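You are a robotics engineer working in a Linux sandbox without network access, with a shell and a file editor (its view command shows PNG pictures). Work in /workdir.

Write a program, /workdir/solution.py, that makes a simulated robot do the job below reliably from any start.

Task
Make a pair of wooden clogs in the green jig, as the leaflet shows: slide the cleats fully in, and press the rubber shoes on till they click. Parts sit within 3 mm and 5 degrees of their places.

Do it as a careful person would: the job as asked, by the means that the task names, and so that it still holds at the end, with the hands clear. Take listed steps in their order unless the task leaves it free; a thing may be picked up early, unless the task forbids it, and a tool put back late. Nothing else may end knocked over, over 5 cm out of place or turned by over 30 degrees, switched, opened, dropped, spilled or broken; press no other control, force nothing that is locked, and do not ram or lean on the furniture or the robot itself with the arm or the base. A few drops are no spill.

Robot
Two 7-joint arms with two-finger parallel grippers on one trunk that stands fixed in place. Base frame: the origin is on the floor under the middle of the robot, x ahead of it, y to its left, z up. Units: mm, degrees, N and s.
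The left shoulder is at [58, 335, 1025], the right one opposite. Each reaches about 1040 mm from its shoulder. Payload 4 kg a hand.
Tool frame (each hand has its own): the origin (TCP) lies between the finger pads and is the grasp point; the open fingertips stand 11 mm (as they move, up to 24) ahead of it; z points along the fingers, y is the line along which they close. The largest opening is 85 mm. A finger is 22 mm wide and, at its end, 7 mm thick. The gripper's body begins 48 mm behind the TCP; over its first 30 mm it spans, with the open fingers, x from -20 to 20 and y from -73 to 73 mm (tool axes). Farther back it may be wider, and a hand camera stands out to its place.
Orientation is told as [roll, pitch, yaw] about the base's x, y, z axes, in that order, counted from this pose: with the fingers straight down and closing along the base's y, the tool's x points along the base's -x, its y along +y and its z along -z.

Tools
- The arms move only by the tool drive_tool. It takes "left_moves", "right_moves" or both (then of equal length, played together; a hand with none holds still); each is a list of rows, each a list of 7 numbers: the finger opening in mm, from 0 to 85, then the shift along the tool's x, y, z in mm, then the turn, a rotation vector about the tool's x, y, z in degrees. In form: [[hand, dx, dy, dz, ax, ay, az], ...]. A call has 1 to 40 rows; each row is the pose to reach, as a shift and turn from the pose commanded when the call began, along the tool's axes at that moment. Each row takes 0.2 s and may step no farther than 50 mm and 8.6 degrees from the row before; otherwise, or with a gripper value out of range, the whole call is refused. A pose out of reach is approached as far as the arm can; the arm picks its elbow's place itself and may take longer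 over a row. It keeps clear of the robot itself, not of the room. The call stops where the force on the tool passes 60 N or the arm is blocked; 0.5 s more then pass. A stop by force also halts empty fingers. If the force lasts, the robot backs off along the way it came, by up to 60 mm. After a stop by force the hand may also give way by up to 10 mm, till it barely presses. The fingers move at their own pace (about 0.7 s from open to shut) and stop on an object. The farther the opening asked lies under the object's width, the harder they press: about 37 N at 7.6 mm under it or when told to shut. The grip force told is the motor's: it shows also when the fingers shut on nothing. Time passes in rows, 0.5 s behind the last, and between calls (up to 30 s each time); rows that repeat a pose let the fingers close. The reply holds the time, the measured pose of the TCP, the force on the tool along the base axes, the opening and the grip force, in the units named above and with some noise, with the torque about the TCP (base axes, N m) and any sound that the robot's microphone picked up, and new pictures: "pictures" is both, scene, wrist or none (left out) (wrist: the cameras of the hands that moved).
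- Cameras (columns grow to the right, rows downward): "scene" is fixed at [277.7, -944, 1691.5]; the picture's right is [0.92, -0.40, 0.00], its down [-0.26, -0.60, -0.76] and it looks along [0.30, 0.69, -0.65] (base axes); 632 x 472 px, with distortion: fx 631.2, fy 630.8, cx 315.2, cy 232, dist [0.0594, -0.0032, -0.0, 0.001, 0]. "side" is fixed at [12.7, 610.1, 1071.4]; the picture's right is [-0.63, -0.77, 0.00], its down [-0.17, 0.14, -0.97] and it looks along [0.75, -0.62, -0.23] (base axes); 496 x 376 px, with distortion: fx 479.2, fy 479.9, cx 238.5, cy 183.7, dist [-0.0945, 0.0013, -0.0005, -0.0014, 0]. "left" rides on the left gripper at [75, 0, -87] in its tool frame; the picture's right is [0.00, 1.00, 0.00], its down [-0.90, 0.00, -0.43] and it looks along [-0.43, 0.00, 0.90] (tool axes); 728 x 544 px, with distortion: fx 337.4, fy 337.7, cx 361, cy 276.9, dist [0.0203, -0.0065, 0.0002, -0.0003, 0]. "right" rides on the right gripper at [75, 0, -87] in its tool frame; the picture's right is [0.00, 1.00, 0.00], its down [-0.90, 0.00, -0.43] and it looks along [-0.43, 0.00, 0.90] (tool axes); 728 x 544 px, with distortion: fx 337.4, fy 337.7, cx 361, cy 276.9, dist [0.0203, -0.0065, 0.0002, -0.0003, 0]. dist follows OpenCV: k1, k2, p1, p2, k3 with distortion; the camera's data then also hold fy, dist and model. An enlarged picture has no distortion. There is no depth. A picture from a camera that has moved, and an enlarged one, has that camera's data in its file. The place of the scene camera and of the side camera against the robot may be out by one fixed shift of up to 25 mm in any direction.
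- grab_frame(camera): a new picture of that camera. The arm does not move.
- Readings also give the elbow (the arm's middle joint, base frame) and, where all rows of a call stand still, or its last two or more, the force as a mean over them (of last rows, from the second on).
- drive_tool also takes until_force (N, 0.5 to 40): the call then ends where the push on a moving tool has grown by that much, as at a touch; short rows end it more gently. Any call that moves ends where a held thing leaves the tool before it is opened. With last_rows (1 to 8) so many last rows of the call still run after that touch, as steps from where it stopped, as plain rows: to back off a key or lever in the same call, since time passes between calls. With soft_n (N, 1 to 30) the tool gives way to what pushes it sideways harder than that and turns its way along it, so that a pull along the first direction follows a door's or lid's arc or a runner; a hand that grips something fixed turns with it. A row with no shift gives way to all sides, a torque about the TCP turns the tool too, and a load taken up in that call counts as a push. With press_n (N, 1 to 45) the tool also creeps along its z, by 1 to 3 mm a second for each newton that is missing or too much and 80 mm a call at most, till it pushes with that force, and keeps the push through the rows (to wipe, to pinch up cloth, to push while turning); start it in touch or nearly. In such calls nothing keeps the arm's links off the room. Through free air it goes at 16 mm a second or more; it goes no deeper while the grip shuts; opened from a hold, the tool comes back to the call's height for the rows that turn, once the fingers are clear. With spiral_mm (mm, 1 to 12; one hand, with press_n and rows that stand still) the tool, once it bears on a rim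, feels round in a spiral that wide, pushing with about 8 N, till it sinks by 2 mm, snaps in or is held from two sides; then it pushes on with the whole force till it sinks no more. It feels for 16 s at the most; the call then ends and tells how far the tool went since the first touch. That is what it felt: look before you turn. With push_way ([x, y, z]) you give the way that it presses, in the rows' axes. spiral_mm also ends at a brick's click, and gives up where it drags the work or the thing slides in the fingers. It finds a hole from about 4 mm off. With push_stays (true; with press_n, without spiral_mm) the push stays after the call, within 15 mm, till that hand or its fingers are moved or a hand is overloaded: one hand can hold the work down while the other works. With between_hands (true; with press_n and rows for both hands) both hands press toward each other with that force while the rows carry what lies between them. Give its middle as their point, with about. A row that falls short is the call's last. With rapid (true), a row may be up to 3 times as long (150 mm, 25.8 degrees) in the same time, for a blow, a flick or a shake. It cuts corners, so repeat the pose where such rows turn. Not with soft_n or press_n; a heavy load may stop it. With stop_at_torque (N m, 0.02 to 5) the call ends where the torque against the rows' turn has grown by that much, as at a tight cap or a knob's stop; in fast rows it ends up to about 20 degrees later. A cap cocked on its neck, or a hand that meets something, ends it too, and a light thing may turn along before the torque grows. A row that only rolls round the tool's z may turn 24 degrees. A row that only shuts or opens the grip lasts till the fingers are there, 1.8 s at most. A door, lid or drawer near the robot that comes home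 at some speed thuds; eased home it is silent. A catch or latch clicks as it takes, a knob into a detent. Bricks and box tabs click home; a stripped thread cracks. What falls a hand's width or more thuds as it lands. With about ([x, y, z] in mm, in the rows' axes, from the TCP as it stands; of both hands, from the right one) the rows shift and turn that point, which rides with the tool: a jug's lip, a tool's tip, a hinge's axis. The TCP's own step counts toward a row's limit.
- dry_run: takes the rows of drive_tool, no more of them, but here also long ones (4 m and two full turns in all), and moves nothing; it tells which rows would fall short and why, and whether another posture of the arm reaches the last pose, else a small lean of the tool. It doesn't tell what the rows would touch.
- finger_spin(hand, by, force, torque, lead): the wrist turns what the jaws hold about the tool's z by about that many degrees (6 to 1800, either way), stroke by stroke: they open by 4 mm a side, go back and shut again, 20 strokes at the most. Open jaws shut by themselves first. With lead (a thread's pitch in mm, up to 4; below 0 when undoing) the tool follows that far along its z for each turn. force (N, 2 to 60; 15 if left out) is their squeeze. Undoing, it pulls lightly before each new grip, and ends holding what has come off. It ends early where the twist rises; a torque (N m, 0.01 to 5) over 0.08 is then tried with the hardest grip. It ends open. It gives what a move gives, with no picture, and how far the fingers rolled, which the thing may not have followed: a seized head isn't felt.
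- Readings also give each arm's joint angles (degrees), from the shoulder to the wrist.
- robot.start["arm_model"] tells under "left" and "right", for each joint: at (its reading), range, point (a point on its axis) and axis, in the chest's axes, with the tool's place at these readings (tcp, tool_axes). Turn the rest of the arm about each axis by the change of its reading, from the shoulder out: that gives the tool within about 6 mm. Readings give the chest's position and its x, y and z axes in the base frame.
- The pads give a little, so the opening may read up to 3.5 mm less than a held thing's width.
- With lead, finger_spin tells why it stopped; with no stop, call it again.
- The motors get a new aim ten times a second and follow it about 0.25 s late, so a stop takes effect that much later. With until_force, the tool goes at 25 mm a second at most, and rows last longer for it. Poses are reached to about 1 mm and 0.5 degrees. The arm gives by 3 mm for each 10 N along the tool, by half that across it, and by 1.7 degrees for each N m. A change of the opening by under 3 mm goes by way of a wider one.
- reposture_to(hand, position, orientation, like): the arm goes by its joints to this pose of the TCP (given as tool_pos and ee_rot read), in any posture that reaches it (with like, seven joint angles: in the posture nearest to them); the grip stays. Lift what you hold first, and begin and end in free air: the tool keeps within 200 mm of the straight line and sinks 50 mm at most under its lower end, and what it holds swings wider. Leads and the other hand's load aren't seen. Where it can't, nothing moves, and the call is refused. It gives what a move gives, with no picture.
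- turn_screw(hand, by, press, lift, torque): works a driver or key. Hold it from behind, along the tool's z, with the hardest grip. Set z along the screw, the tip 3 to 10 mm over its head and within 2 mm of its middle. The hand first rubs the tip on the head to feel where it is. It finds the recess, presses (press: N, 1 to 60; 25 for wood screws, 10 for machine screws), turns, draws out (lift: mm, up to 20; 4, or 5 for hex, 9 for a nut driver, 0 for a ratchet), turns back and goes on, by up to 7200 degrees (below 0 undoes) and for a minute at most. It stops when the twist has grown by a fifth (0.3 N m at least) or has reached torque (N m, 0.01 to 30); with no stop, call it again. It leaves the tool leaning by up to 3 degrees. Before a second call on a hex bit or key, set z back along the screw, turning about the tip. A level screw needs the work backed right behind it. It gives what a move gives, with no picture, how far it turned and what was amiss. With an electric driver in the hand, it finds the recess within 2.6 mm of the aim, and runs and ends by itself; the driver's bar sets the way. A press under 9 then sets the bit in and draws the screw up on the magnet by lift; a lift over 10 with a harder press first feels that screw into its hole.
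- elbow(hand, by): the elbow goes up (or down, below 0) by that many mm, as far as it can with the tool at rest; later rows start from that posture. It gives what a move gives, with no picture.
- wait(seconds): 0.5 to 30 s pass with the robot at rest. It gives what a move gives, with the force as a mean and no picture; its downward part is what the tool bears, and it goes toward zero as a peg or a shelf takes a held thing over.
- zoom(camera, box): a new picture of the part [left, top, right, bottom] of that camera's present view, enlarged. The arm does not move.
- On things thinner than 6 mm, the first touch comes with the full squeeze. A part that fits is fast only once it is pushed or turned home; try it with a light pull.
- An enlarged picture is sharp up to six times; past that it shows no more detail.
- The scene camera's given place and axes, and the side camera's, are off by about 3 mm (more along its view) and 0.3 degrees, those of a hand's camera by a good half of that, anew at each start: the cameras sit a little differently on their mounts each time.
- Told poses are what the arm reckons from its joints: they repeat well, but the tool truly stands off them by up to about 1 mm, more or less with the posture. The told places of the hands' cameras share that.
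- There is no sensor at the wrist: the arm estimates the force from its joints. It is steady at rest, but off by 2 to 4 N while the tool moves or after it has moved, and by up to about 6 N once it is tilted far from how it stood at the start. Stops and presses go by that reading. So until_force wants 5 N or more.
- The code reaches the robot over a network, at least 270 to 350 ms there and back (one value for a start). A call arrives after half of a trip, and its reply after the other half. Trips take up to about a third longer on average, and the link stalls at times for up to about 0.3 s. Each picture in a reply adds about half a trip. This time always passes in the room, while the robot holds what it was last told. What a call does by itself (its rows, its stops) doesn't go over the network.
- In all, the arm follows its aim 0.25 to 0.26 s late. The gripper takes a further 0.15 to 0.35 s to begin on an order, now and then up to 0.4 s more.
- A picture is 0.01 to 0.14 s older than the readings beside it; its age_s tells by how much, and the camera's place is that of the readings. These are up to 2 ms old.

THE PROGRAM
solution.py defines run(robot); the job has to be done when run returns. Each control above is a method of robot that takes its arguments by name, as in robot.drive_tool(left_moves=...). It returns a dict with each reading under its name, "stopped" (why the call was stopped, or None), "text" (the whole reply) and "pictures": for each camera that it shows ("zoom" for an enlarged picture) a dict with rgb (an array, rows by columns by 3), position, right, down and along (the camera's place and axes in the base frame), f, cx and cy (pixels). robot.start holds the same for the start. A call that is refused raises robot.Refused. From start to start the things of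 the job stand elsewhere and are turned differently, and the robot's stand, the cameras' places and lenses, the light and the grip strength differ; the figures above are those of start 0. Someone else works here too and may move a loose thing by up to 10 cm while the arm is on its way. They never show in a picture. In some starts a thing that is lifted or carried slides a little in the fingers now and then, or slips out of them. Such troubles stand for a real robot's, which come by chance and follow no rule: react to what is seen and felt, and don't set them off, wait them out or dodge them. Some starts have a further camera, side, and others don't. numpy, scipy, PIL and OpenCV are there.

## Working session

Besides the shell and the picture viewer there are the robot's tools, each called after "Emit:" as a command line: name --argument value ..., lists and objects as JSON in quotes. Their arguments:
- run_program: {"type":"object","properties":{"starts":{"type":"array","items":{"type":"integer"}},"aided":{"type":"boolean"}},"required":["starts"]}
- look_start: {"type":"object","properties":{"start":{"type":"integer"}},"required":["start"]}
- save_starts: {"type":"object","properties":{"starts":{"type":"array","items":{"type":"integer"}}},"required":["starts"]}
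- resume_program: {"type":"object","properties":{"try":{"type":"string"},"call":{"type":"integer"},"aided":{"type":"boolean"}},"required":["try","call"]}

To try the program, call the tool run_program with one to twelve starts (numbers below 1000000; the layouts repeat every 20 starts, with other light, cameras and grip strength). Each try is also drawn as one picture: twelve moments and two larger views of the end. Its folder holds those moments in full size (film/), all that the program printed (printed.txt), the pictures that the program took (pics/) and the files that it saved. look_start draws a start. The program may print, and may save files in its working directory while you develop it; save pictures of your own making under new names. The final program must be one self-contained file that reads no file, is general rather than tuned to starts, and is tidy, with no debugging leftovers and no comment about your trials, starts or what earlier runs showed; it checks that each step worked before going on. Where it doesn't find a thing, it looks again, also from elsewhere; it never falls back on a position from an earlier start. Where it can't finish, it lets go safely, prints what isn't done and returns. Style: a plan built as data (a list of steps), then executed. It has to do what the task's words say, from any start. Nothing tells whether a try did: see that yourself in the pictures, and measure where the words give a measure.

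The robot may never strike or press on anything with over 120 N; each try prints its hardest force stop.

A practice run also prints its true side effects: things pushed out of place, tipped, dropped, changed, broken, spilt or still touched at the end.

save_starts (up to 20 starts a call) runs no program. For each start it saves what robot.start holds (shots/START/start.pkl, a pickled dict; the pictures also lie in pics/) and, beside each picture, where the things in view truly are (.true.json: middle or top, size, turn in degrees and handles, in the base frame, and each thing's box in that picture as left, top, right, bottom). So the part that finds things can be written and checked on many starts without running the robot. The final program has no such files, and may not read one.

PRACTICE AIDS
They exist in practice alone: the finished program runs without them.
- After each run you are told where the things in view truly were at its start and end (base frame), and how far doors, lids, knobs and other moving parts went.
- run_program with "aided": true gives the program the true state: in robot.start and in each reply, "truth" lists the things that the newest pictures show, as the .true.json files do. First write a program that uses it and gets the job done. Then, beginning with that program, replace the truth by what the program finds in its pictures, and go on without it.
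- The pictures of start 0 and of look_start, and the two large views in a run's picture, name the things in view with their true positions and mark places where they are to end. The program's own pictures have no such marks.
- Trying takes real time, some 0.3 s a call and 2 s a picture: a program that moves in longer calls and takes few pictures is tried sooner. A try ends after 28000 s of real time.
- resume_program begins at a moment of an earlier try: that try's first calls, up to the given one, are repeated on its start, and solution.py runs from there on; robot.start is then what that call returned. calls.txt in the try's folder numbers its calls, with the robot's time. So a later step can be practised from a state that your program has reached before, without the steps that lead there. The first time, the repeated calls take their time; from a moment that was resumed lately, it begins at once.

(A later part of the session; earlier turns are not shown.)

View /tmp/all.png

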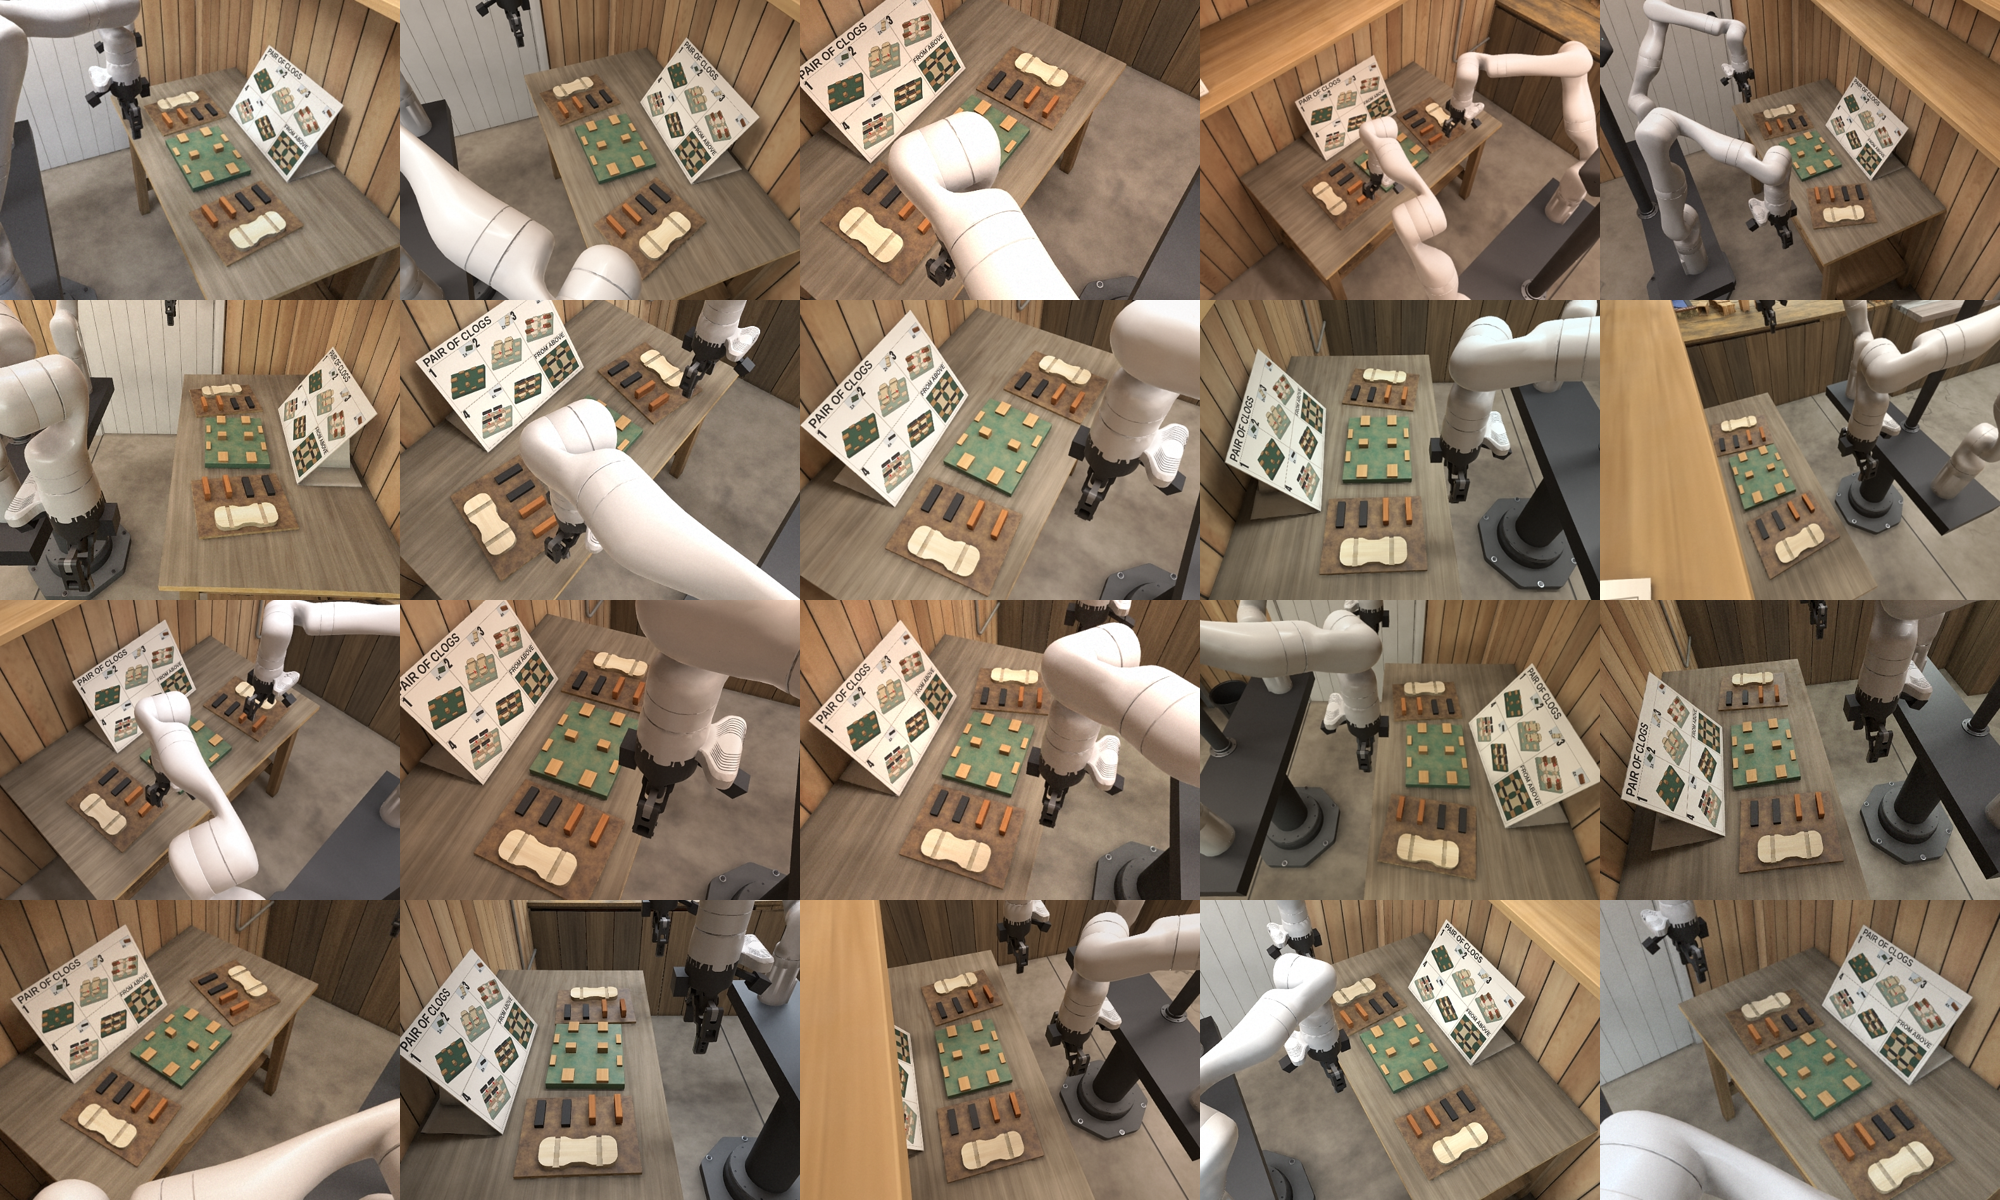

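```bash
cd /workdir; cat > solution.py <<'E'
import numpy as np
from PIL import Image
def proj(p,P):
    d=np.array(P,float)-p['position']
    return p['cx']+p['f']*d@p['right']/(d@p['along']), p['cy']+p['f']*d@p['down']/(d@p['along'])
def run(robot):
    p=robot.start['pictures']['scene']
    def z(name,box,cam='scene'):
        r=robot.zoom(camera=cam,box=[int(b) for b in box])
        print(name,{k:(v.shape if k=='rgb' else v) for k,v in r['pictures']['zoom'].items()}, r['text'])
        Image.fromarray(r['pictures']['zoom']['rgb']).save(name+'.png')
    z('leaf',[0,50,280,300])
    z('l1',[20,130,140,240])
    z('l2',[90,90,210,190])
    z('l3',[150,55,260,150])
    z('l4',[60,200,180,300])
    z('l5',[120,160,230,250])
    z('l6',[175,115,275,210])
    for n,P in (('jig',[707,-20,763]),('lb',[678,256,750]),('rb',[662,-315,750])):
        u,v=proj(p,P)
        z(n,[u-110,v-85,u+110,min(v+85,471)])
E
```

```text
(no output)
```

Emit:
run_program --starts '[7]' --aided true

```text
start 7: the program ran to its end; ended at 7 s after 10 calls; force stops 0; side effects: none; picture: runs/002_start7/film.png
truly, at the start (base frame, mm): clog sole middle [673.0, 314.0, 757.0], turned -85.0 degrees; dovetailed cleat middle [588.0, 198.0, 765.0], turned -85.0 degrees; dovetailed cleat middle [651.0, 203.0, 765.0], turned -85.0 degrees; clog sole middle [658.0, -373.0, 757.0], turned -93.0 degrees; dovetailed cleat middle [569.0, -260.0, 765.0], turned -93.0 degrees; dovetailed cleat middle [632.0, -264.0, 765.0], turned -93.0 degrees; rubber shoe middle [713.0, 209.0, 755.0], turned -85.0 degrees; rubber shoe middle [776.0, 215.0, 755.0], turned -85.0 degrees; rubber shoe middle [695.0, -267.0, 755.0], turned -93.0 degrees; rubber shoe middle [758.0, -270.0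, 755.0], turned -93.0 degrees; parts board middle [662.0, -315.0, 744.0], turned -93.0 degrees; parts board middle [678.0, 256.0, 744.0], turned -85.0 degrees; clog jig middle [707.0, -20.0, 763.0], turned -90.0 degrees
truly, at the end (base frame, mm): clog sole middle [673.0, 314.0, 757.0], turned -85.0 degrees; dovetailed cleat middle [588.0, 198.0, 765.0], turned -85.0 degrees; dovetailed cleat middle [651.0, 203.0, 765.0], turned -85.0 degrees; clog sole middle [658.0, -373.0, 757.0], turned -93.0 degrees; dovetailed cleat middle [569.0, -260.0, 765.0], turned -93.0 degrees; dovetailed cleat middle [632.0, -264.0, 765.0], turned -93.0 degrees; rubber shoe middle [713.0, 209.0, 755.0], turned -85.0 degrees; rubber shoe middle [776.0, 215.0, 755.0], turned -85.0 degrees; rubber shoe middle [695.0, -267.0, 755.0], turned -93.0 degrees; rubber shoe middle [758.0, -270.0, 755.0], turned -93.0 degrees; parts board middle [662.0, -315.0, 744.0], turned -93.0 degrees; parts board middle [678.0, 256.0, 744.0], turned -85.0 degrees; clog jig middle [707.0, -20.0, 763.0], turned -90.0 degrees
)} 4.32 times; it has an f, cx and cy of its own
l2 {'position': array([ 435.6,  506.6, 1602.3]), 'right': array([-0.8782, -0.4784,  0.    ]), 'down': array([-0.3939,  0.7232, -0.5673]), 'along': array([ 0.2714, -0.4982, -0.8235]), 'f': 2688.7, 'cx': 1093.1, 'cy': 669.6, 'age_s': 0.05, 'rgb': (472, 632, 3)} 4.74 times; it has an f, cx and cy of its own
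l3 {'position': array([ 435.6,  506.6, 1602.3]), 'right': array([-0.8782, -0.4784,  0.    ]), 'down': array([-0.3939,  0.7232, -0.5673]), 'along': array([ 0.2714, -0.4982, -0.8235]), 'f': 2838.0, 'cx': 864.2, 'cy': 880.5, 'age_s': 0.099, 'rgb': (472, 632, 3)} 5.00 times; it has an f, cx and cy of its own
l4 {'position': array([ 435.6,  506.6, 1602.3]), 'right': array([-0.8782, -0.4784,  0.    ]), 'down': array([-0.3939,  0.7232, -0.5673]), 'along': array([ 0.2714, -0.4982, -0.8235]), 'f': 2688.7, 'cx': 1233.6, 'cy': 151.0, 'age_s': 0.102, 'rgb': (472, 632, 3)} 4.74 times; it has an f, cx and cy of its own
l5 {'position': array([ 435.6,  506.6, 1602.3]), 'right': array([-0.8782, -0.4784,  0.    ]), 'down': array([-0.3939,  0.7232, -0.5673]), 'along': array([ 0.2714, -0.4982, -0.8235]), 'f': 2980.7, 'cx': 1049.1, 'cy': 377.7, 'age_s': 0.085, 'rgb': (472, 632, 3)} 5.25 times; it has an f, cx and cy of its own
l6 {'position': array([ 435.6,  506.6, 1602.3]), 'right': array([-0.8782, -0.4784,  0.    ]), 'down': array([-0.3939,  0.7232, -0.5673]), 'along': array([ 0.2714, -0.4982, -0.8235]), 'f': 2826.0, 'cx': 764.0, 'cy': 581.6, 'age_s': 0.078, 'rgb': (472, 632, 3)} 4.98 times; it has an f, cx and cy of its own
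jig {'position': array([ 435.6,  506.6, 1602.3]), 'right': array([-0.8782, -0.4784,  0.    ]), 'down': array([-0.3939,  0.7232, -0.5673]), 'along': array([ 0.2714, -0.4982, -0.8235]), 'f': 1577.4, 'cx': 297.4, 'cy': 255.5, 'age_s': 0.081, 'rgb': (472, 632, 3)} 2.78 times; it has an f, cx and cy of its own
lb {'position': array([ 435.6,  506.6, 1602.3]), 'right': array([-0.8782, -0.4784,  0.    ]), 'down': array([-0.3939,  0.7232, -0.5673]), 'along': array([ 0.2714, -0.4982, -0.8235]), 'f': 1591.0, 'cx': 480.8, 'cy': -128.4, 'age_s': 0.064, 'rgb': (472, 632, 3)} 2.80 times; it has an f, cx and cy of its own
rb {'position': array([ 435.6,  506.6, 1602.3]), 'right': array([-0.8782, -0.4784,  0.    ]), 'down': array([-0.3939,  0.7232, -0.5673]), 'along': array([ 0.2714, -0.4982, -0.8235]), 'f': 1584.9, 'cx': 56.4, 'cy': 505.7, 'age_s': 0.077, 'rgb': (472, 632, 3)} 2.79 times; it has an f, cx and cy of its own
```

```bash
cd /workdir; ls -R runs/002_start7 | head -60; cat > mont.py <<'E'
import sys
from PIL import Image
out=sys.argv[1]; n=int(sys.argv[2]); fs=sys.argv[3:]
ims=[Image.open(f) for f in fs]
w=max(i.width for i in ims);h=max(i.height for i in ims)
W=Image.new('RGB',(n*w,((len(ims)+n-1)//n)*h))
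for k,i in enumerate(ims): W.paste(i,((k%n)*w,(k//n)*h))
W.save(out)
E
cd runs/002_start7; python3 ../../mont.py /tmp/m.png 3 l1.png l2.png l3.png l4.png l5.png l6.png jig.png lb.png rb.png
```

```text
runs/002_start7:
calls.txt
film
film.png
jig.png
l1.png
l2.png
l3.png
l4.png
l5.png
l6.png
lb.png
leaf.png
pics
printed.txt
rb.png
solution.py

runs/002_start7/film:
00_0s.png
01_0s.png
02_0s.png
03_6s.png
04_6s.png
05_6s.png
06_6s.png
07_6s.png
08_6s.png
09_7s.png
10_7s.png
11_7s.png

runs/002_start7/pics:
000_left.json
000_left.png
000_right.json
000_right.png
000_scene.json
000_scene.png
000_side.json
000_side.png
001_zoom.json
001_zoom.png
002_zoom.json
002_zoom.png
003_zoom.json
003_zoom.png
004_zoom.json
004_zoom.png
005_zoom.json
005_zoom.png
006_zoom.json
006_zoom.png
007_zoom.json
007_zoom.png
008_zoom.json
008_zoom.png
009_zoom.json
009_zoom.png
011_zoom.json
```

View /tmp/m.png

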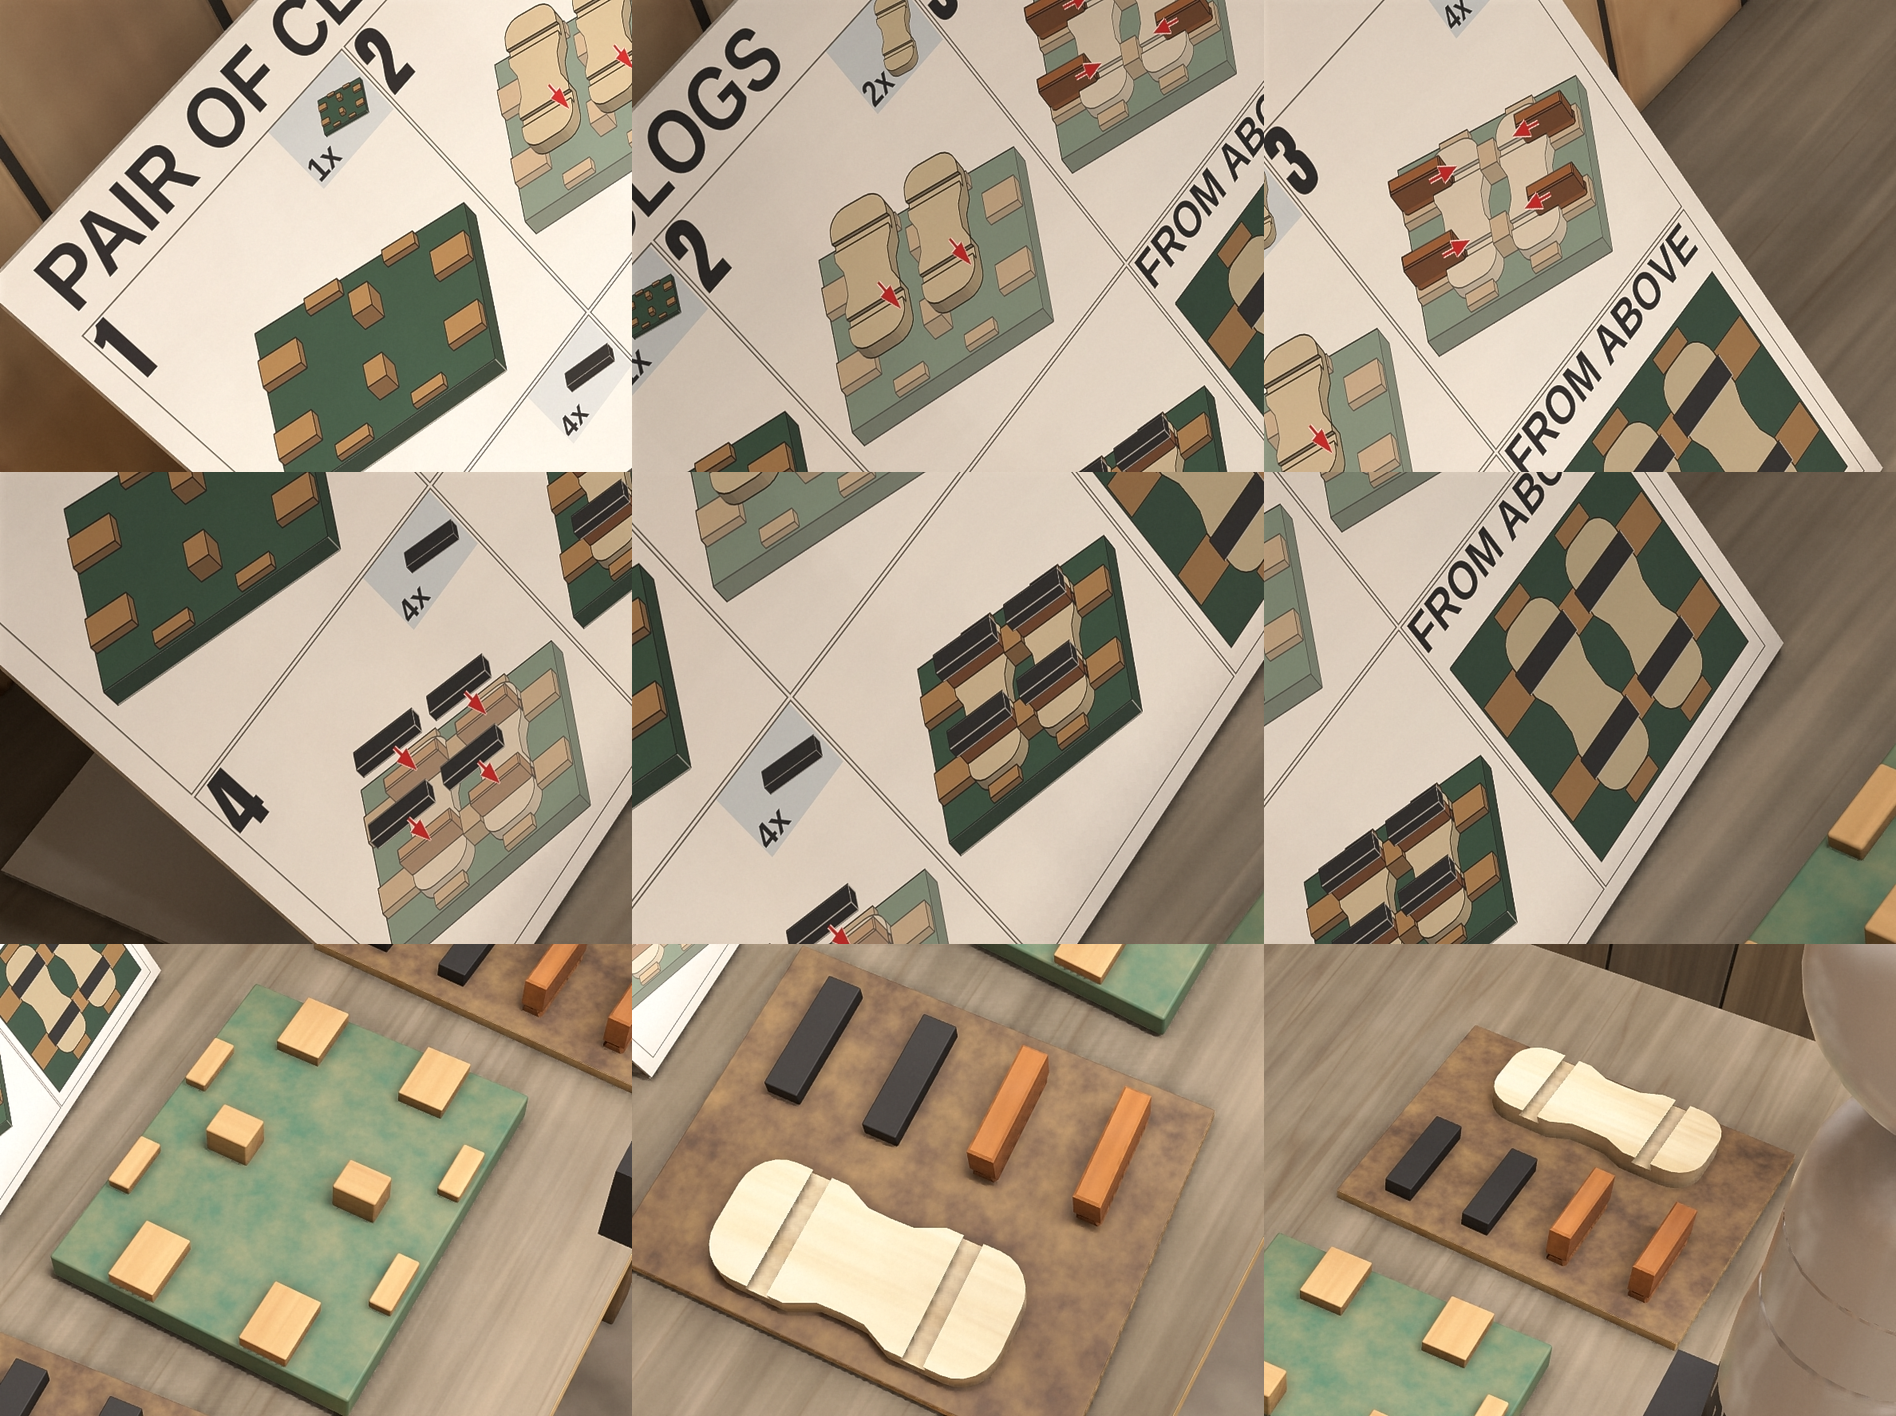

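```bash
cd /workdir; cat > lib0.py <<'E'
import numpy as np, pickle
from PIL import Image
from scipy.spatial.transform import Rotation as Rot
DOWN=np.diag([-1.,1,-1])
def ori(roll=0,pitch=0,yaw=0):
    return Rot.from_euler('xyz',[roll,pitch,yaw],degrees=True).as_matrix()@DOWN
def proj(p,P):
    d=np.array(P,float)-p['position']
    return p['cx']+p['f']*d@p['right']/(d@p['along']), p['cy']+p['f']*d@p['down']/(d@p['along'])
class Arm:
    def __init__(s,robot,side):
        s.robot=robot;s.side=side;s.read(robot.start);s.open=85
    def read(s,r):
        s.r=r
        s.p=np.array(r[s.side+'_tool_pos']);s.R=ori(*r[s.side+'_ee_rot'])
        s.f=np.array(r[s.side+'_wrist_force']);s.w=r[s.side+'_grip_width']
    def rows(s,p,R,step=40,turn=8):
        d=s.R.T@(np.array(p)-s.p);rv=Rot.from_matrix(s.R.T@R).as_rotvec(degrees=True)
        n=int(max(1,np.ceil(np.linalg.norm(d)/step),np.ceil(np.linalg.norm(rv)/turn)))
        return [[s.open,*(d*k/n),*(rv*k/n)] for k in range(1,n+1)]
    def drive(s,rows,**k):
        k.setdefault('pictures','none')
        r=s.robot.drive_tool(**{s.side+'_moves':[[float(x) for x in q] for q in rows]},**k)
        s.read(r)
        print(s.side,'t',r['time_s'],s.p,r[s.side+'_ee_rot'],'F',s.f,'M',r[s.side+'_moment'],'w',s.w,r[s.side+'_finger_force'],r['stopped'],[l for l in r['text'].split('\n') if not l.startswith(('left_','right_','chest','time_s'))])
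        return r
    def go(s,p,R=None,step=40,hold=0,**k):
        R=s.R if R is None else R
        rows=s.rows(p,R,step)
        return s.drive(rows+[rows[-1]]*hold,**k)
    def grip(s,w):
        s.open=w
        return s.drive([[w,0,0,0,0,0,0]])
    def shot(s,name,P=None,half=100):
        r=s.robot.grab_frame(camera=s.side);p=r['pictures'][s.side]
        if P is not None:
            u,v=proj(p,P)
            r=s.robot.zoom(camera=s.side,box=[int(max(0,u-half)),int(max(0,v-.75*half)),int(min(727,u+half)),int(min(543,v+.75*half))]);p=r['pictures']['zoom']
        Image.fromarray(p['rgb']).save(name+'.png');pickle.dump(p,open(name+'.pkl','wb'))
        return p
E
cat > body.py <<'E'
def run(robot):
    L=Arm(robot,'left');R=Arm(robot,'right')
    L.go([560,330,1000],ori())
    R.go([640,-20,960],ori(0,25.5,0),hold=1);print(R.r['text'])
    R.shot('jig_a')
    R.go([690,-20,900],ori(0,25.5,0),hold=1)
    R.shot('jig_b')
    R.go([700,-20,900],ori(0,0,0),hold=1)
    R.shot('jig_c')
    R.go([700,-80,860],ori(0,0,90),hold=1)
    R.shot('jig_d')
    R.shot('jig_d1',[655,-20,775],100)
    R.shot('jig_d2',[655,-120,775],100)
    R.go([700,-330,900],ori(0,0,90),hold=1)
    R.shot('b_a')
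    R.go([600,-340,800],ori(0,0,90),hold=1)
    R.shot('b_b')
    R.shot('b_b1',[569,-295,765],60)
    R.shot('b_b2',[632,-299,765],60)
    R.shot('b_b3',[695,-305,755],60)
    R.go([600,-340,850],ori(0,0,90),hold=1)
    R.go([610,-450,830],Rot.from_euler('z',90,degrees=True).as_matrix()@ori(0,-30,0),hold=1)
    R.shot('b_c')
    R.shot('b_c1',[569,-295,765],60)
    R.shot('b_c2',[606,-405,760],60)
    R.shot('b_c3',[710,-410,760],60)
    R.go([610,-400,900],ori(0,0,90),hold=1)
    R.go([660,-340,900],ori(0,25,0),hold=1)
    R.shot('b_d')
E
cat lib0.py body.py > solution.py
```

```text
(no output)
```

Emit:
run_program --starts '[7]' --aided true

```text
start 7: the program crashed; ended at 23 s after 19 calls; force stops 0; side effects: none; picture: runs/003_start7/film.png
truly, at the start (base frame, mm): clog sole middle [673.0, 314.0, 757.0], turned -85.0 degrees; dovetailed cleat middle [588.0, 198.0, 765.0], turned -85.0 degrees; dovetailed cleat middle [651.0, 203.0, 765.0], turned -85.0 degrees; clog sole middle [658.0, -373.0, 757.0], turned -93.0 degrees; dovetailed cleat middle [569.0, -260.0, 765.0], turned -93.0 degrees; dovetailed cleat middle [632.0, -264.0, 765.0], turned -93.0 degrees; rubber shoe middle [713.0, 209.0, 755.0], turned -85.0 degrees; rubber shoe middle [776.0, 215.0, 755.0], turned -85.0 degrees; rubber shoe middle [695.0, -267.0, 755.0], turned -93.0 degrees; rubber shoe middle [758.0, -270.0, 755.0], turned -93.0 degrees; parts board middle [662.0, -315.0, 744.0], turned -93.0 degrees; parts board middle [678.0, 256.0, 744.0], turned -85.0 degrees; clog jig middle [707.0, -20.0, 763.0], turned -90.0 degrees
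truly, at the end (base frame, mm): clog sole middle [673.0, 314.0, 757.0], turned -85.0 degrees; dovetailed cleat middle [588.0, 198.0, 765.0], turned -85.0 degrees; dovetailed cleat middle [651.0, 203.0, 765.0], turned -85.0 degrees; clog sole middle [658.0, -373.0, 757.0], turned -93.0 degrees; dovetailed cleat middle [569.0, -260.0, 765.0], turned -93.0 degrees; dovetailed cleat middle [632.0, -264.0, 765.0], turned -93.0 degrees; rubber shoe middle [713.0, 209.0, 755.0], turned -85.0 degrees; rubber shoe middle [776.0, 215.0, 755.0], turned -85.0 degrees; rubber shoe middle [695.0, -267.0, 755.0], turned -93.0 degrees; rubber shoe middle [758.0, -270.0, 755.0], turned -93.0 degrees; clog jig middle [707.0, -20.0, 763.0], turned -90.0 degrees; parts board middle [662.0, -315.0, 744.0], turned -93.0 degrees; parts board middle [678.0, 256.0, 744.0], turned -85.0 degrees; clog leaflet middle [964.0, 76.0, 873.0], turned -85.0 degrees
nd (1 is at the shoulder); short by 10.0 mm and 1.0 degrees)
right joints allow a turn about the tool's z of: [330.0, -20.0]
chest position: [-0.0, 0.1, 1024.8]
chest axes: [[1.0, 0.0, 0.0], [0.0, 1.0, 0.0], [0.0, 0.0, 1.0]]
right t 7.7 [597.8 -79.3 986. ] [0.0, 18.2, -0.1] F [-1.5 -1.4 -0.6] M [0.26, -0.15, 0.2] w 85.0 0.1 None ['right hand out of reach, approached as far as the arm can: row 1 (row 1: joint 6 at its end (1 is at the shoulder); short by 32.0 mm and 2.0 degrees)', "right joints allow a turn about the tool's z of: [330.0, -20.0]"]
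right t 10.2 [700.2 -20.3 900. ] [0.4, -0.1, -0.1] F [-0.7 -0.6 -0.2] M [-0.03, -0.23, 0.2] w 85.0 0.0 None ["right joints allow a turn about the tool's z of: [330.0, -20.0]"]
right t 13.9 [700.2 -41.3 886.2] [0.1, -0.1, 31.4] F [ 0.2 -0.4  0.1] M [0.11, -0.03, 0.1] w 85.0 0.1 None ['right hand out of reach, approached as far as the arm can: row 5 (row 5: joint 7 at its end (1 is at the shoulder); short by 5.0 mm and 6.0 degrees)', "right joints allow a turn about the tool's z of: [350.0, 0.0]"]
right t 19.1 [699.7 -59.3 887.2] [0.0, -0.3, 34.8] F [ 0.  -0.2 -0.2] M [-0.02, -0.05, 0.08] w 85.0 0.1 None ['right hand out of reach, approached as far as the arm can: row 1 (row 1: joint 7 at its end (1 is at the shoulder); short by 18.0 mm and 4.0 degrees)', "right joints allow a turn about the tool's z of: [350.0, 0.0]"]
right t 21.0 [689.9 -88.4 878.5] [0.1, -0.6, 40.0] F [-1.2  0.4 -0.2] M [-0.02, -0.23, 0.21] w 85.0 0.0 None ['right hand out of reach, approached as far as the arm can: row 1 (row 1: joint 7 at its end (1 is at the shoulder); short by 7.0 mm and 2.0 degrees)', "right joints allow a turn about the tool's z of: [350.0, 0.0]"]
Traceback (most recent call last):
  File "solution.py", line 58, in run
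    R.shot('b_b1',[569,-295,765],60)
    ~~~~~~^^^^^^^^^^^^^^^^^^^^^^^^^^
  File "solution.py", line 38, in shot
    r=s.robot.zoom(camera=s.side,box=[int(max(0,u-half)),int(max(0,v-.75*half)),int(min(727,u+half)),int(min(543,v+.75*half))]);p=r['pictures']['zoom']
Refused: -339 is not a number from 0 to 544
```

```bash
cd /workdir; cat runs/003_start7/printed.txt | head -40; cat runs/003_start7/calls.txt | head -5; cd runs/003_start7;  python3 ../../mont.py /tmp/m.png 2 jig_a.png jig_c.png jig_d.png jig_d1.png
```

```text
left t 2.7 [ 559.6  329.2 1000.3] [0.1, 0.0, 0.0] F [-1.2  0.4  0. ] M [-0.13, -0.15, -0.07] w 85.0 0.2 None ["left joints allow a turn about the tool's z of: [40.0, -360.0]"]
right t 5.8 [596.1 -81.3 990.3] [0.0, 18.1, -0.1] F [-0.5  0.5  0.9] M [-0.06, -0.07, 0.32] w 85.0 0.0 None ['right hand out of reach, approached as far as the arm can: row 6 (row 6: joint 6 at its end (1 is at the shoulder); short by 10.0 mm and 1.0 degrees)', "right joints allow a turn about the tool's z of: [330.0, -20.0]"]
time_s: 5.8
left_tool_pos: [560.0, 329.5, 1000.0]
left_ee_rot: [0.1, 0.1, 0.0]
left_wrist_force: [-0.8, 1.0, -1.2]
left_moment: [-0.17, -0.16, -0.03]
left_grip_width: 85.0
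left_finger_force: 0.2
left_joint angles: [-11.2, 29.5, -18.5, 77.4, 9.4, 74.7, 172.5]
left_elbow: [260.2, 375.0, 1392.0]
right_tool_pos: [596.1, -81.3, 990.3]
right_ee_rot: [0.0, 18.1, -0.1]
right_wrist_force: [-0.5, 0.5, 0.9]
right_moment: [-0.06, -0.07, 0.32]
right_grip_width: 85.0
right_finger_force: 0.0
right_joint angles: [20.0, 62.3, -10.3, 16.7, 1.4, 117.8, 154.2]
right_elbow: [411.0, -208.0, 1222.0]
right hand out of reach, approached as far as the arm can: row 6 (row 6: joint 6 at its end (1 is at the shoulder); short by 10.0 mm and 1.0 degrees)
right joints allow a turn about the tool's z of: [330.0, -20.0]
chest position: [-0.0, 0.1, 1024.8]
chest axes: [[1.0, 0.0, 0.0], [0.0, 1.0, 0.0], [0.0, 0.0, 1.0]]
right t 7.7 [597.8 -79.3 986. ] [0.0, 18.2, -0.1] F [-1.5 -1.4 -0.6] M [0.26, -0.15, 0.2] w 85.0 0.1 None ['right hand out of reach, approached as far as the arm can: row 1 (row 1: joint 6 at its end (1 is at the shoulder); short by 32.0 mm and 2.0 degrees)', "right joints allow a turn about the tool's z of: [330.0, -20.0]"]
right t 10.2 [700.2 -20.3 900. ] [0.4, -0.1, -0.1] F [-0.7 -0.6 -0.2] M [-0.03, -0.23, 0.2] w 85.0 0.0 None ["right joints allow a turn about the tool's z of: [330.0, -20.0]"]
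right t 13.9 [700.2 -41.3 886.2] [0.1, -0.1, 31.4] F [ 0.2 -0.4  0.1] M [0.11, -0.03, 0.1] w 85.0 0.1 None ['right hand out of reach, approached as far as the arm can: row 5 (row 5: joint 7 at its end (1 is at the shoulder); short by 5.0 mm and 6.0 degrees)', "right joints allow a turn about the tool's z of: [350.0, 0.0]"]
right t 19.1 [699.7 -59.3 887.2] [0.0, -0.3, 34.8] F [ 0.  -0.2 -0.2] M [-0.02, -0.05, 0.08] w 85.0 0.1 None ['right hand out of reach, approached as far as the arm can: row 1 (row 1: joint 7 at its end (1 is at the shoulder); short by 18.0 mm and 4.0 degrees)', "right joints allow a turn about the tool's z of: [350.0, 0.0]"]
right t 21.0 [689.9 -88.4 878.5] [0.1, -0.6, 40.0] F [-1.2  0.4 -0.2] M [-0.02, -0.23, 0.21] w 85.0 0.0 None ['right hand out of reach, approached as far as the arm can: row 1 (row 1: joint 7 at its end (1 is at the shoulder); short by 7.0 mm and 2.0 degrees)', "right joints allow a turn about the tool's z of: [350.0, 0.0]"]
Traceback (most recent call last):
  File "solution.py", line 58, in run
    R.shot('b_b1',[569,-295,765],60)
    ~~~~~~^^^^^^^^^^^^^^^^^^^^^^^^^^
  File "solution.py", line 38, in shot
    r=s.robot.zoom(camera=s.side,box=[int(max(0,u-half)),int(max(0,v-.75*half)),int(min(727,u+half)),int(min(543,v+.75*half))]);p=r['pictures']['zoom']
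1 2.7 s drive_tool
2 5.8 s drive_tool
3 6.2 s grab_frame
4 7.7 s drive_tool
5 8.0 s grab_frame
```

View /tmp/m.png

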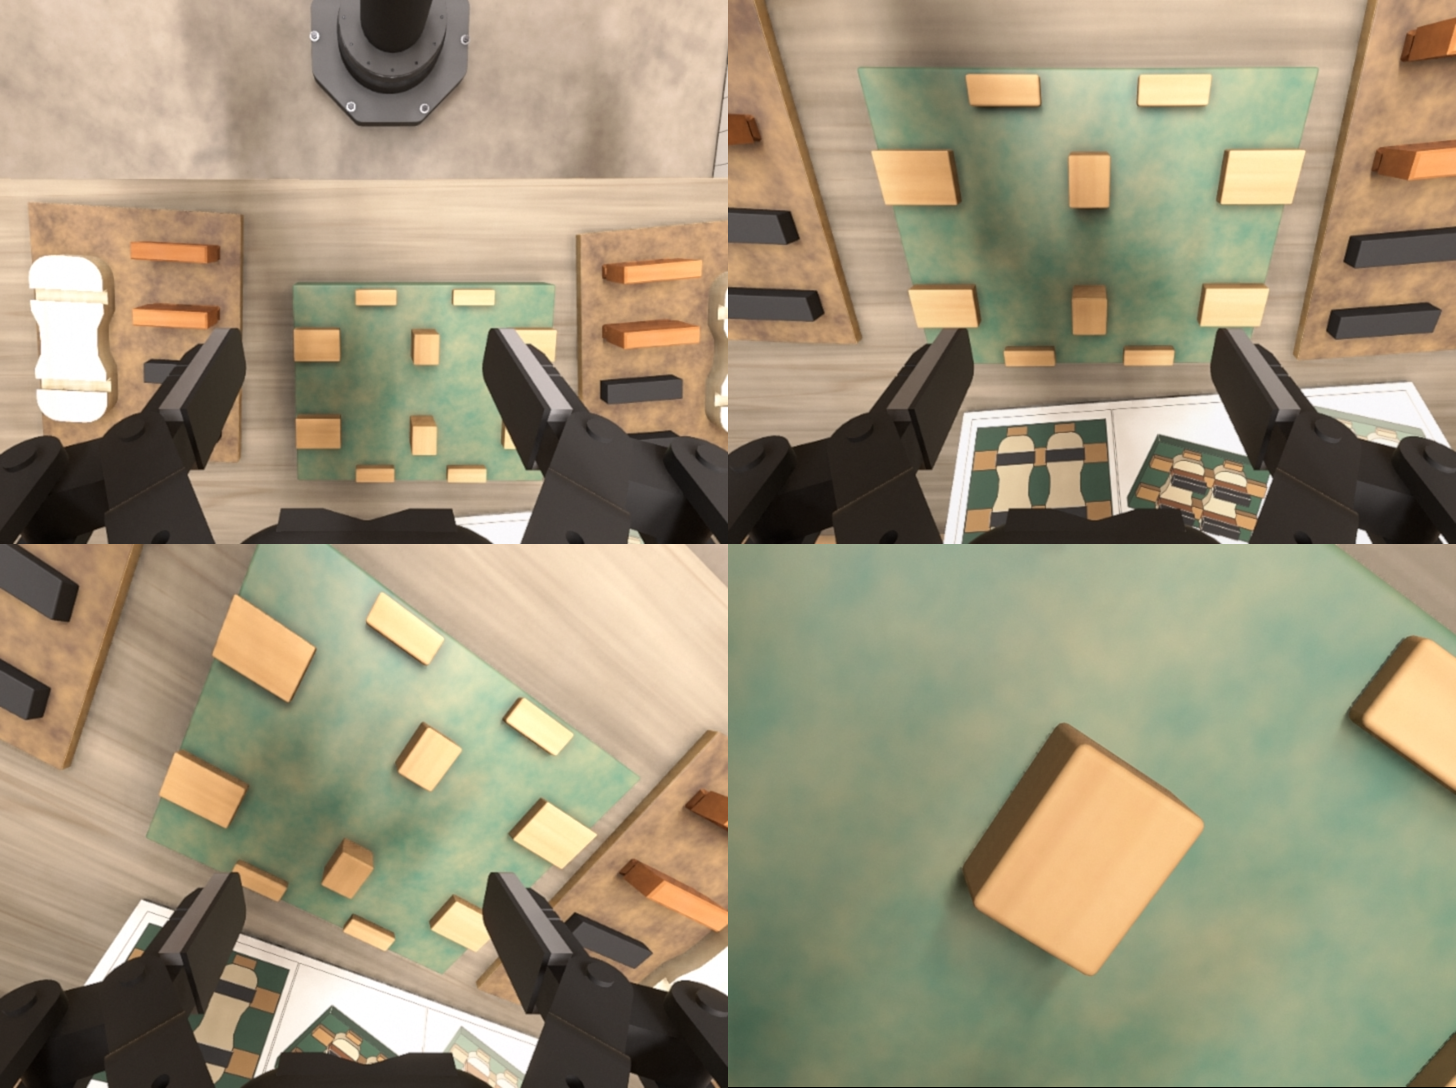

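```bash
cd /workdir; cat > kin.py <<'E'
import numpy as np,pickle
from scipy.spatial.transform import Rotation as Rot
from scipy.optimize import least_squares
from lib0 import ori
st=pickle.load(open('shots/0/start.pkl','rb'))
def fk(side,q):
    m=st['arm_model'][side]
    R=np.eye(3);t=np.zeros(3)
    for a,p,d in zip(m['axis'],m['point'],np.array(q)-m['at']):
        r=Rot.from_rotvec(np.array(a)*np.radians(d)).as_matrix();p=np.array(p)
        t=t+R@(p-r@p);R=R@r
    return R@m['tcp']+t+np.array([0,0,1024.8]),R@np.array(m['tool_axes']).T
def ik(side,p,R,q0=None):
    m=st['arm_model'][side];q0=np.array(m['at'] if q0 is None else q0)
    rg=np.array(m['range'])
    def f(q):
        pp,RR=fk(side,q)
        return np.r_[pp-p,5*Rot.from_matrix(RR.T@R).as_rotvec(degrees=True),.003*(q-q0)]
    s=least_squares(f,np.clip(q0,rg[:,0]+1,rg[:,1]-1),bounds=(rg[:,0],rg[:,1]))
    return s.x.round(),np.linalg.norm(s.fun[:6]).round(1)
def reach(side,p,R):
    w=np.array(p)-309.5*R[:,2]
    return np.linalg.norm(w-[59,335 if side=='left' else -335,1024.8])
E
cat > body.py <<'E'
def rz(a): return Rot.from_euler('z',a,degrees=True).as_matrix()
def ry(a): return Rot.from_euler('y',a,degrees=True).as_matrix()
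def rx(a): return Rot.from_euler('x',a,degrees=True).as_matrix()
def run(robot):
    L=Arm(robot,'left');R=Arm(robot,'right')
    L.go([560,330,1000],ori())
    R.go([680,-20,900],ori(0,0,0),hold=1)
    R.shot('jig_a')
    R.go([700,-20,830],ori(0,-10,0),hold=1)
    R.shot('jig_b')
    R.go([700,-80,830],ori(0,-20,0),hold=1)
    R.shot('jig_c')
    R.go([600,-20,830],ori(0,-25,0),hold=1)
    R.shot('jig_e')
    R.go([660,-120,860],ori(0,0,-90),hold=1)
    R.shot('jig_d')
    R.go([600,-270,830],ori(0,0,-90),hold=1)
    R.shot('b_a')
    R.go([600,-205,790],ori(0,0,-90),hold=1)
    R.shot('b_b')
    R.shot('b_b1',[570,-225,765],60)
    R.shot('b_b2',[634,-229,765],60)
    R.go([600,-205,850],ori(0,0,-90),hold=1)
    R.go([570,-200,800],rx(-40)@ori(0,0,-90),hold=1)
    R.shot('b_c')
    R.shot('b_c1',[570,-225,765],70)
    R.shot('b_c2',[608,-335,760],60)
    R.go([608,-325,810],rx(-40)@ori(0,0,-90),hold=1)
    R.shot('b_c3',[608,-335,760],70)
    R.go([690,-230,810],rx(-20)@ori(0,0,-90),hold=1)
    R.shot('b_c4',[697,-229,756],70)
    R.go([610,-350,900],ori(0,0,-90),hold=1)
    R.go([660,-330,900],ori(0,0,0),hold=1)
    R.shot('b_d')
    R.go([700,-373,850],ori(0,0,0),hold=1)
    R.shot('b_e')
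    R.go([520,-260,790],ori(0,-35,0),hold=1)
    R.shot('b_f')
    R.shot('b_f1',[569,-260,765],150)
E
cat lib0.py body.py > solution.py
```

```text
(no output)
```

Emit:
run_program --starts '[7]' --aided true

```text
start 7: the program ran to its end; ended at 53 s after 41 calls; force stops 0; side effects: none; picture: runs/004_start7/film.png
truly, at the start (base frame, mm): clog sole middle [673.0, 314.0, 757.0], turned -85.0 degrees; dovetailed cleat middle [588.0, 198.0, 765.0], turned -85.0 degrees; dovetailed cleat middle [651.0, 203.0, 765.0], turned -85.0 degrees; clog sole middle [658.0, -373.0, 757.0], turned -93.0 degrees; dovetailed cleat middle [569.0, -260.0, 765.0], turned -93.0 degrees; dovetailed cleat middle [632.0, -264.0, 765.0], turned -93.0 degrees; rubber shoe middle [713.0, 209.0, 755.0], turned -85.0 degrees; rubber shoe middle [776.0, 215.0, 755.0], turned -85.0 degrees; rubber shoe middle [695.0, -267.0, 755.0], turned -93.0 degrees; rubber shoe middle [758.0, -270.0, 755.0], turned -93.0 degrees; parts board middle [662.0, -315.0, 744.0], turned -93.0 degrees; parts board middle [678.0, 256.0, 744.0], turned -85.0 degrees; clog jig middle [707.0, -20.0, 763.0], turned -90.0 degrees
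truly, at the end (base frame, mm): clog sole middle [673.0, 314.0, 757.0], turned -85.0 degrees; dovetailed cleat middle [588.0, 198.0, 765.0], turned -85.0 degrees; dovetailed cleat middle [651.0, 203.0, 765.0], turned -85.0 degrees; clog sole middle [658.0, -373.0, 757.0], turned -93.0 degrees; dovetailed cleat middle [569.0, -260.0, 765.0], turned -93.0 degrees; dovetailed cleat middle [632.0, -264.0, 765.0], turned -93.0 degrees; rubber shoe middle [713.0, 209.0, 755.0], turned -85.0 degrees; rubber shoe middle [776.0, 215.0, 755.0], turned -85.0 degrees; rubber shoe middle [695.0, -267.0, 755.0], turned -93.0 degrees; rubber shoe middle [758.0, -270.0, 755.0], turned -93.0 degrees; parts board middle [662.0, -315.0, 744.0], turned -93.0 degrees; parts board middle [678.0, 256.0, 744.0], turned -85.0 degrees; clog jig middle [707.0, -20.0, 763.0], turned -90.0 degrees
[700.3 -20.4 830.3] [0.2, -9.8, 0.3] F [-0.8 -0.5  0.6] M [0.23, -0.22, 0.17] w 85.0 0.1 None ["right joints allow a turn about the tool's z of: [340.0, -40.0]"]
right t 10.1 [699.4 -79.7 830.2] [-0.1, -20.1, -0.1] F [ 0.5 -0.1 -0.5] M [-0.05, -0.04, 0.17] w 85.0 0.1 None ["right joints allow a turn about the tool's z of: [360.0, -60.0]"]
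right t 12.5 [600.  -19.7 829.3] [0.0, -25.1, -0.1] F [ 1.7 -0.7 -0.3] M [0.23, 0.09, 0.24] w 85.0 0.1 None ["right joints allow a turn about the tool's z of: [360.0, -80.0]"]
right t 16.7 [ 660.8 -119.6  860.3] [-0.1, 0.0, -90.1] F [ 0.9 -0.1  0.2] M [-0.11, -0.03, 0.18] w 85.0 0.1 None ["right joints allow a turn about the tool's z of: [260.0, -130.0]"]
right t 19.6 [ 599.5 -270.6  829.8] [-0.1, 0.0, -90.0] F [-0.2 -0.3 -0.4] M [0.02, -0.21, 0.24] w 85.0 0.0 None ["right joints allow a turn about the tool's z of: [300.0, -130.0]"]
right t 21.8 [ 600.2 -204.7  790.1] [-0.1, -0.1, -90.0] F [-0.7 -0.6  0.2] M [0.13, -0.18, 0.1] w 85.0 0.1 None ["right joints allow a turn about the tool's z of: [290.0, -140.0]"]
right t 26.5 [ 600.  -205.   850.4] [0.1, 0.0, -89.9] F [-0.9 -0.8 -0.5] M [0.12, -0.3, 0.22] w 85.0 0.0 None ["right joints allow a turn about the tool's z of: [290.0, -140.0]"]
right t 28.8 [ 570.1 -200.   800.2] [0.4, -40.0, -90.3] F [ 2.9 -0.8  0.9] M [-0.06, 0.1, -0.04] w 85.0 0.1 None ["right joints allow a turn about the tool's z of: [270.0, -150.0]"]
right t 33.9 [ 608.1 -325.7  809.4] [-0.4, -40.2, -89.8] F [ 1.9 -2.  -0.6] M [-0.12, 0.07, 0.09] w 85.0 0.1 None ["right joints allow a turn about the tool's z of: [290.0, -140.0]"]
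right t 37.1 [ 690.5 -229.5  810.9] [0.3, -19.8, -90.1] F [ 0.8 -0.6  1. ] M [-0.01, -0.18, 0.01] w 85.0 0.1 None ["right joints allow a turn about the tool's z of: [260.0, -120.0]"]
right t 40.5 [ 610.1 -350.   899.9] [0.0, 0.0, -89.8] F [ 0.2 -0.4 -0.1] M [0.01, 0.0, 0.16] w 85.0 0.1 None ["right joints allow a turn about the tool's z of: [300.0, -120.0]"]
right t 43.9 [ 659.9 -330.   899.4] [0.2, 0.3, -0.1] F [-1.2 -0.3  0.1] M [0.01, -0.35, 0.19] w 85.0 0.0 None ["right joints allow a turn about the tool's z of: [360.0, -30.0]"]
right t 46.1 [ 699.8 -372.7  850.2] [-0.3, -0.1, -0.1] F [-0.4 -0.5  0.5] M [0.18, -0.16, 0.2] w 85.0 0.0 None ["right joints allow a turn about the tool's z of: [360.0, -20.0]"]
right t 50.8 [ 520.1 -261.   790.2] [0.1, -35.0, 0.1] F [1.5 0.5 1.1] M [0.11, -0.01, 0.16] w 85.0 0.1 None ["right joints allow a turn about the tool's z of: [270.0, -180.0]"]
```

```bash
cd /workdir/runs/004_start7;  python3 ../../mont.py /tmp/m.png 2 b_b.png b_b1.png b_c1.png b_c3.png b_c4.png b_f1.png
```

```text
(no output)
```

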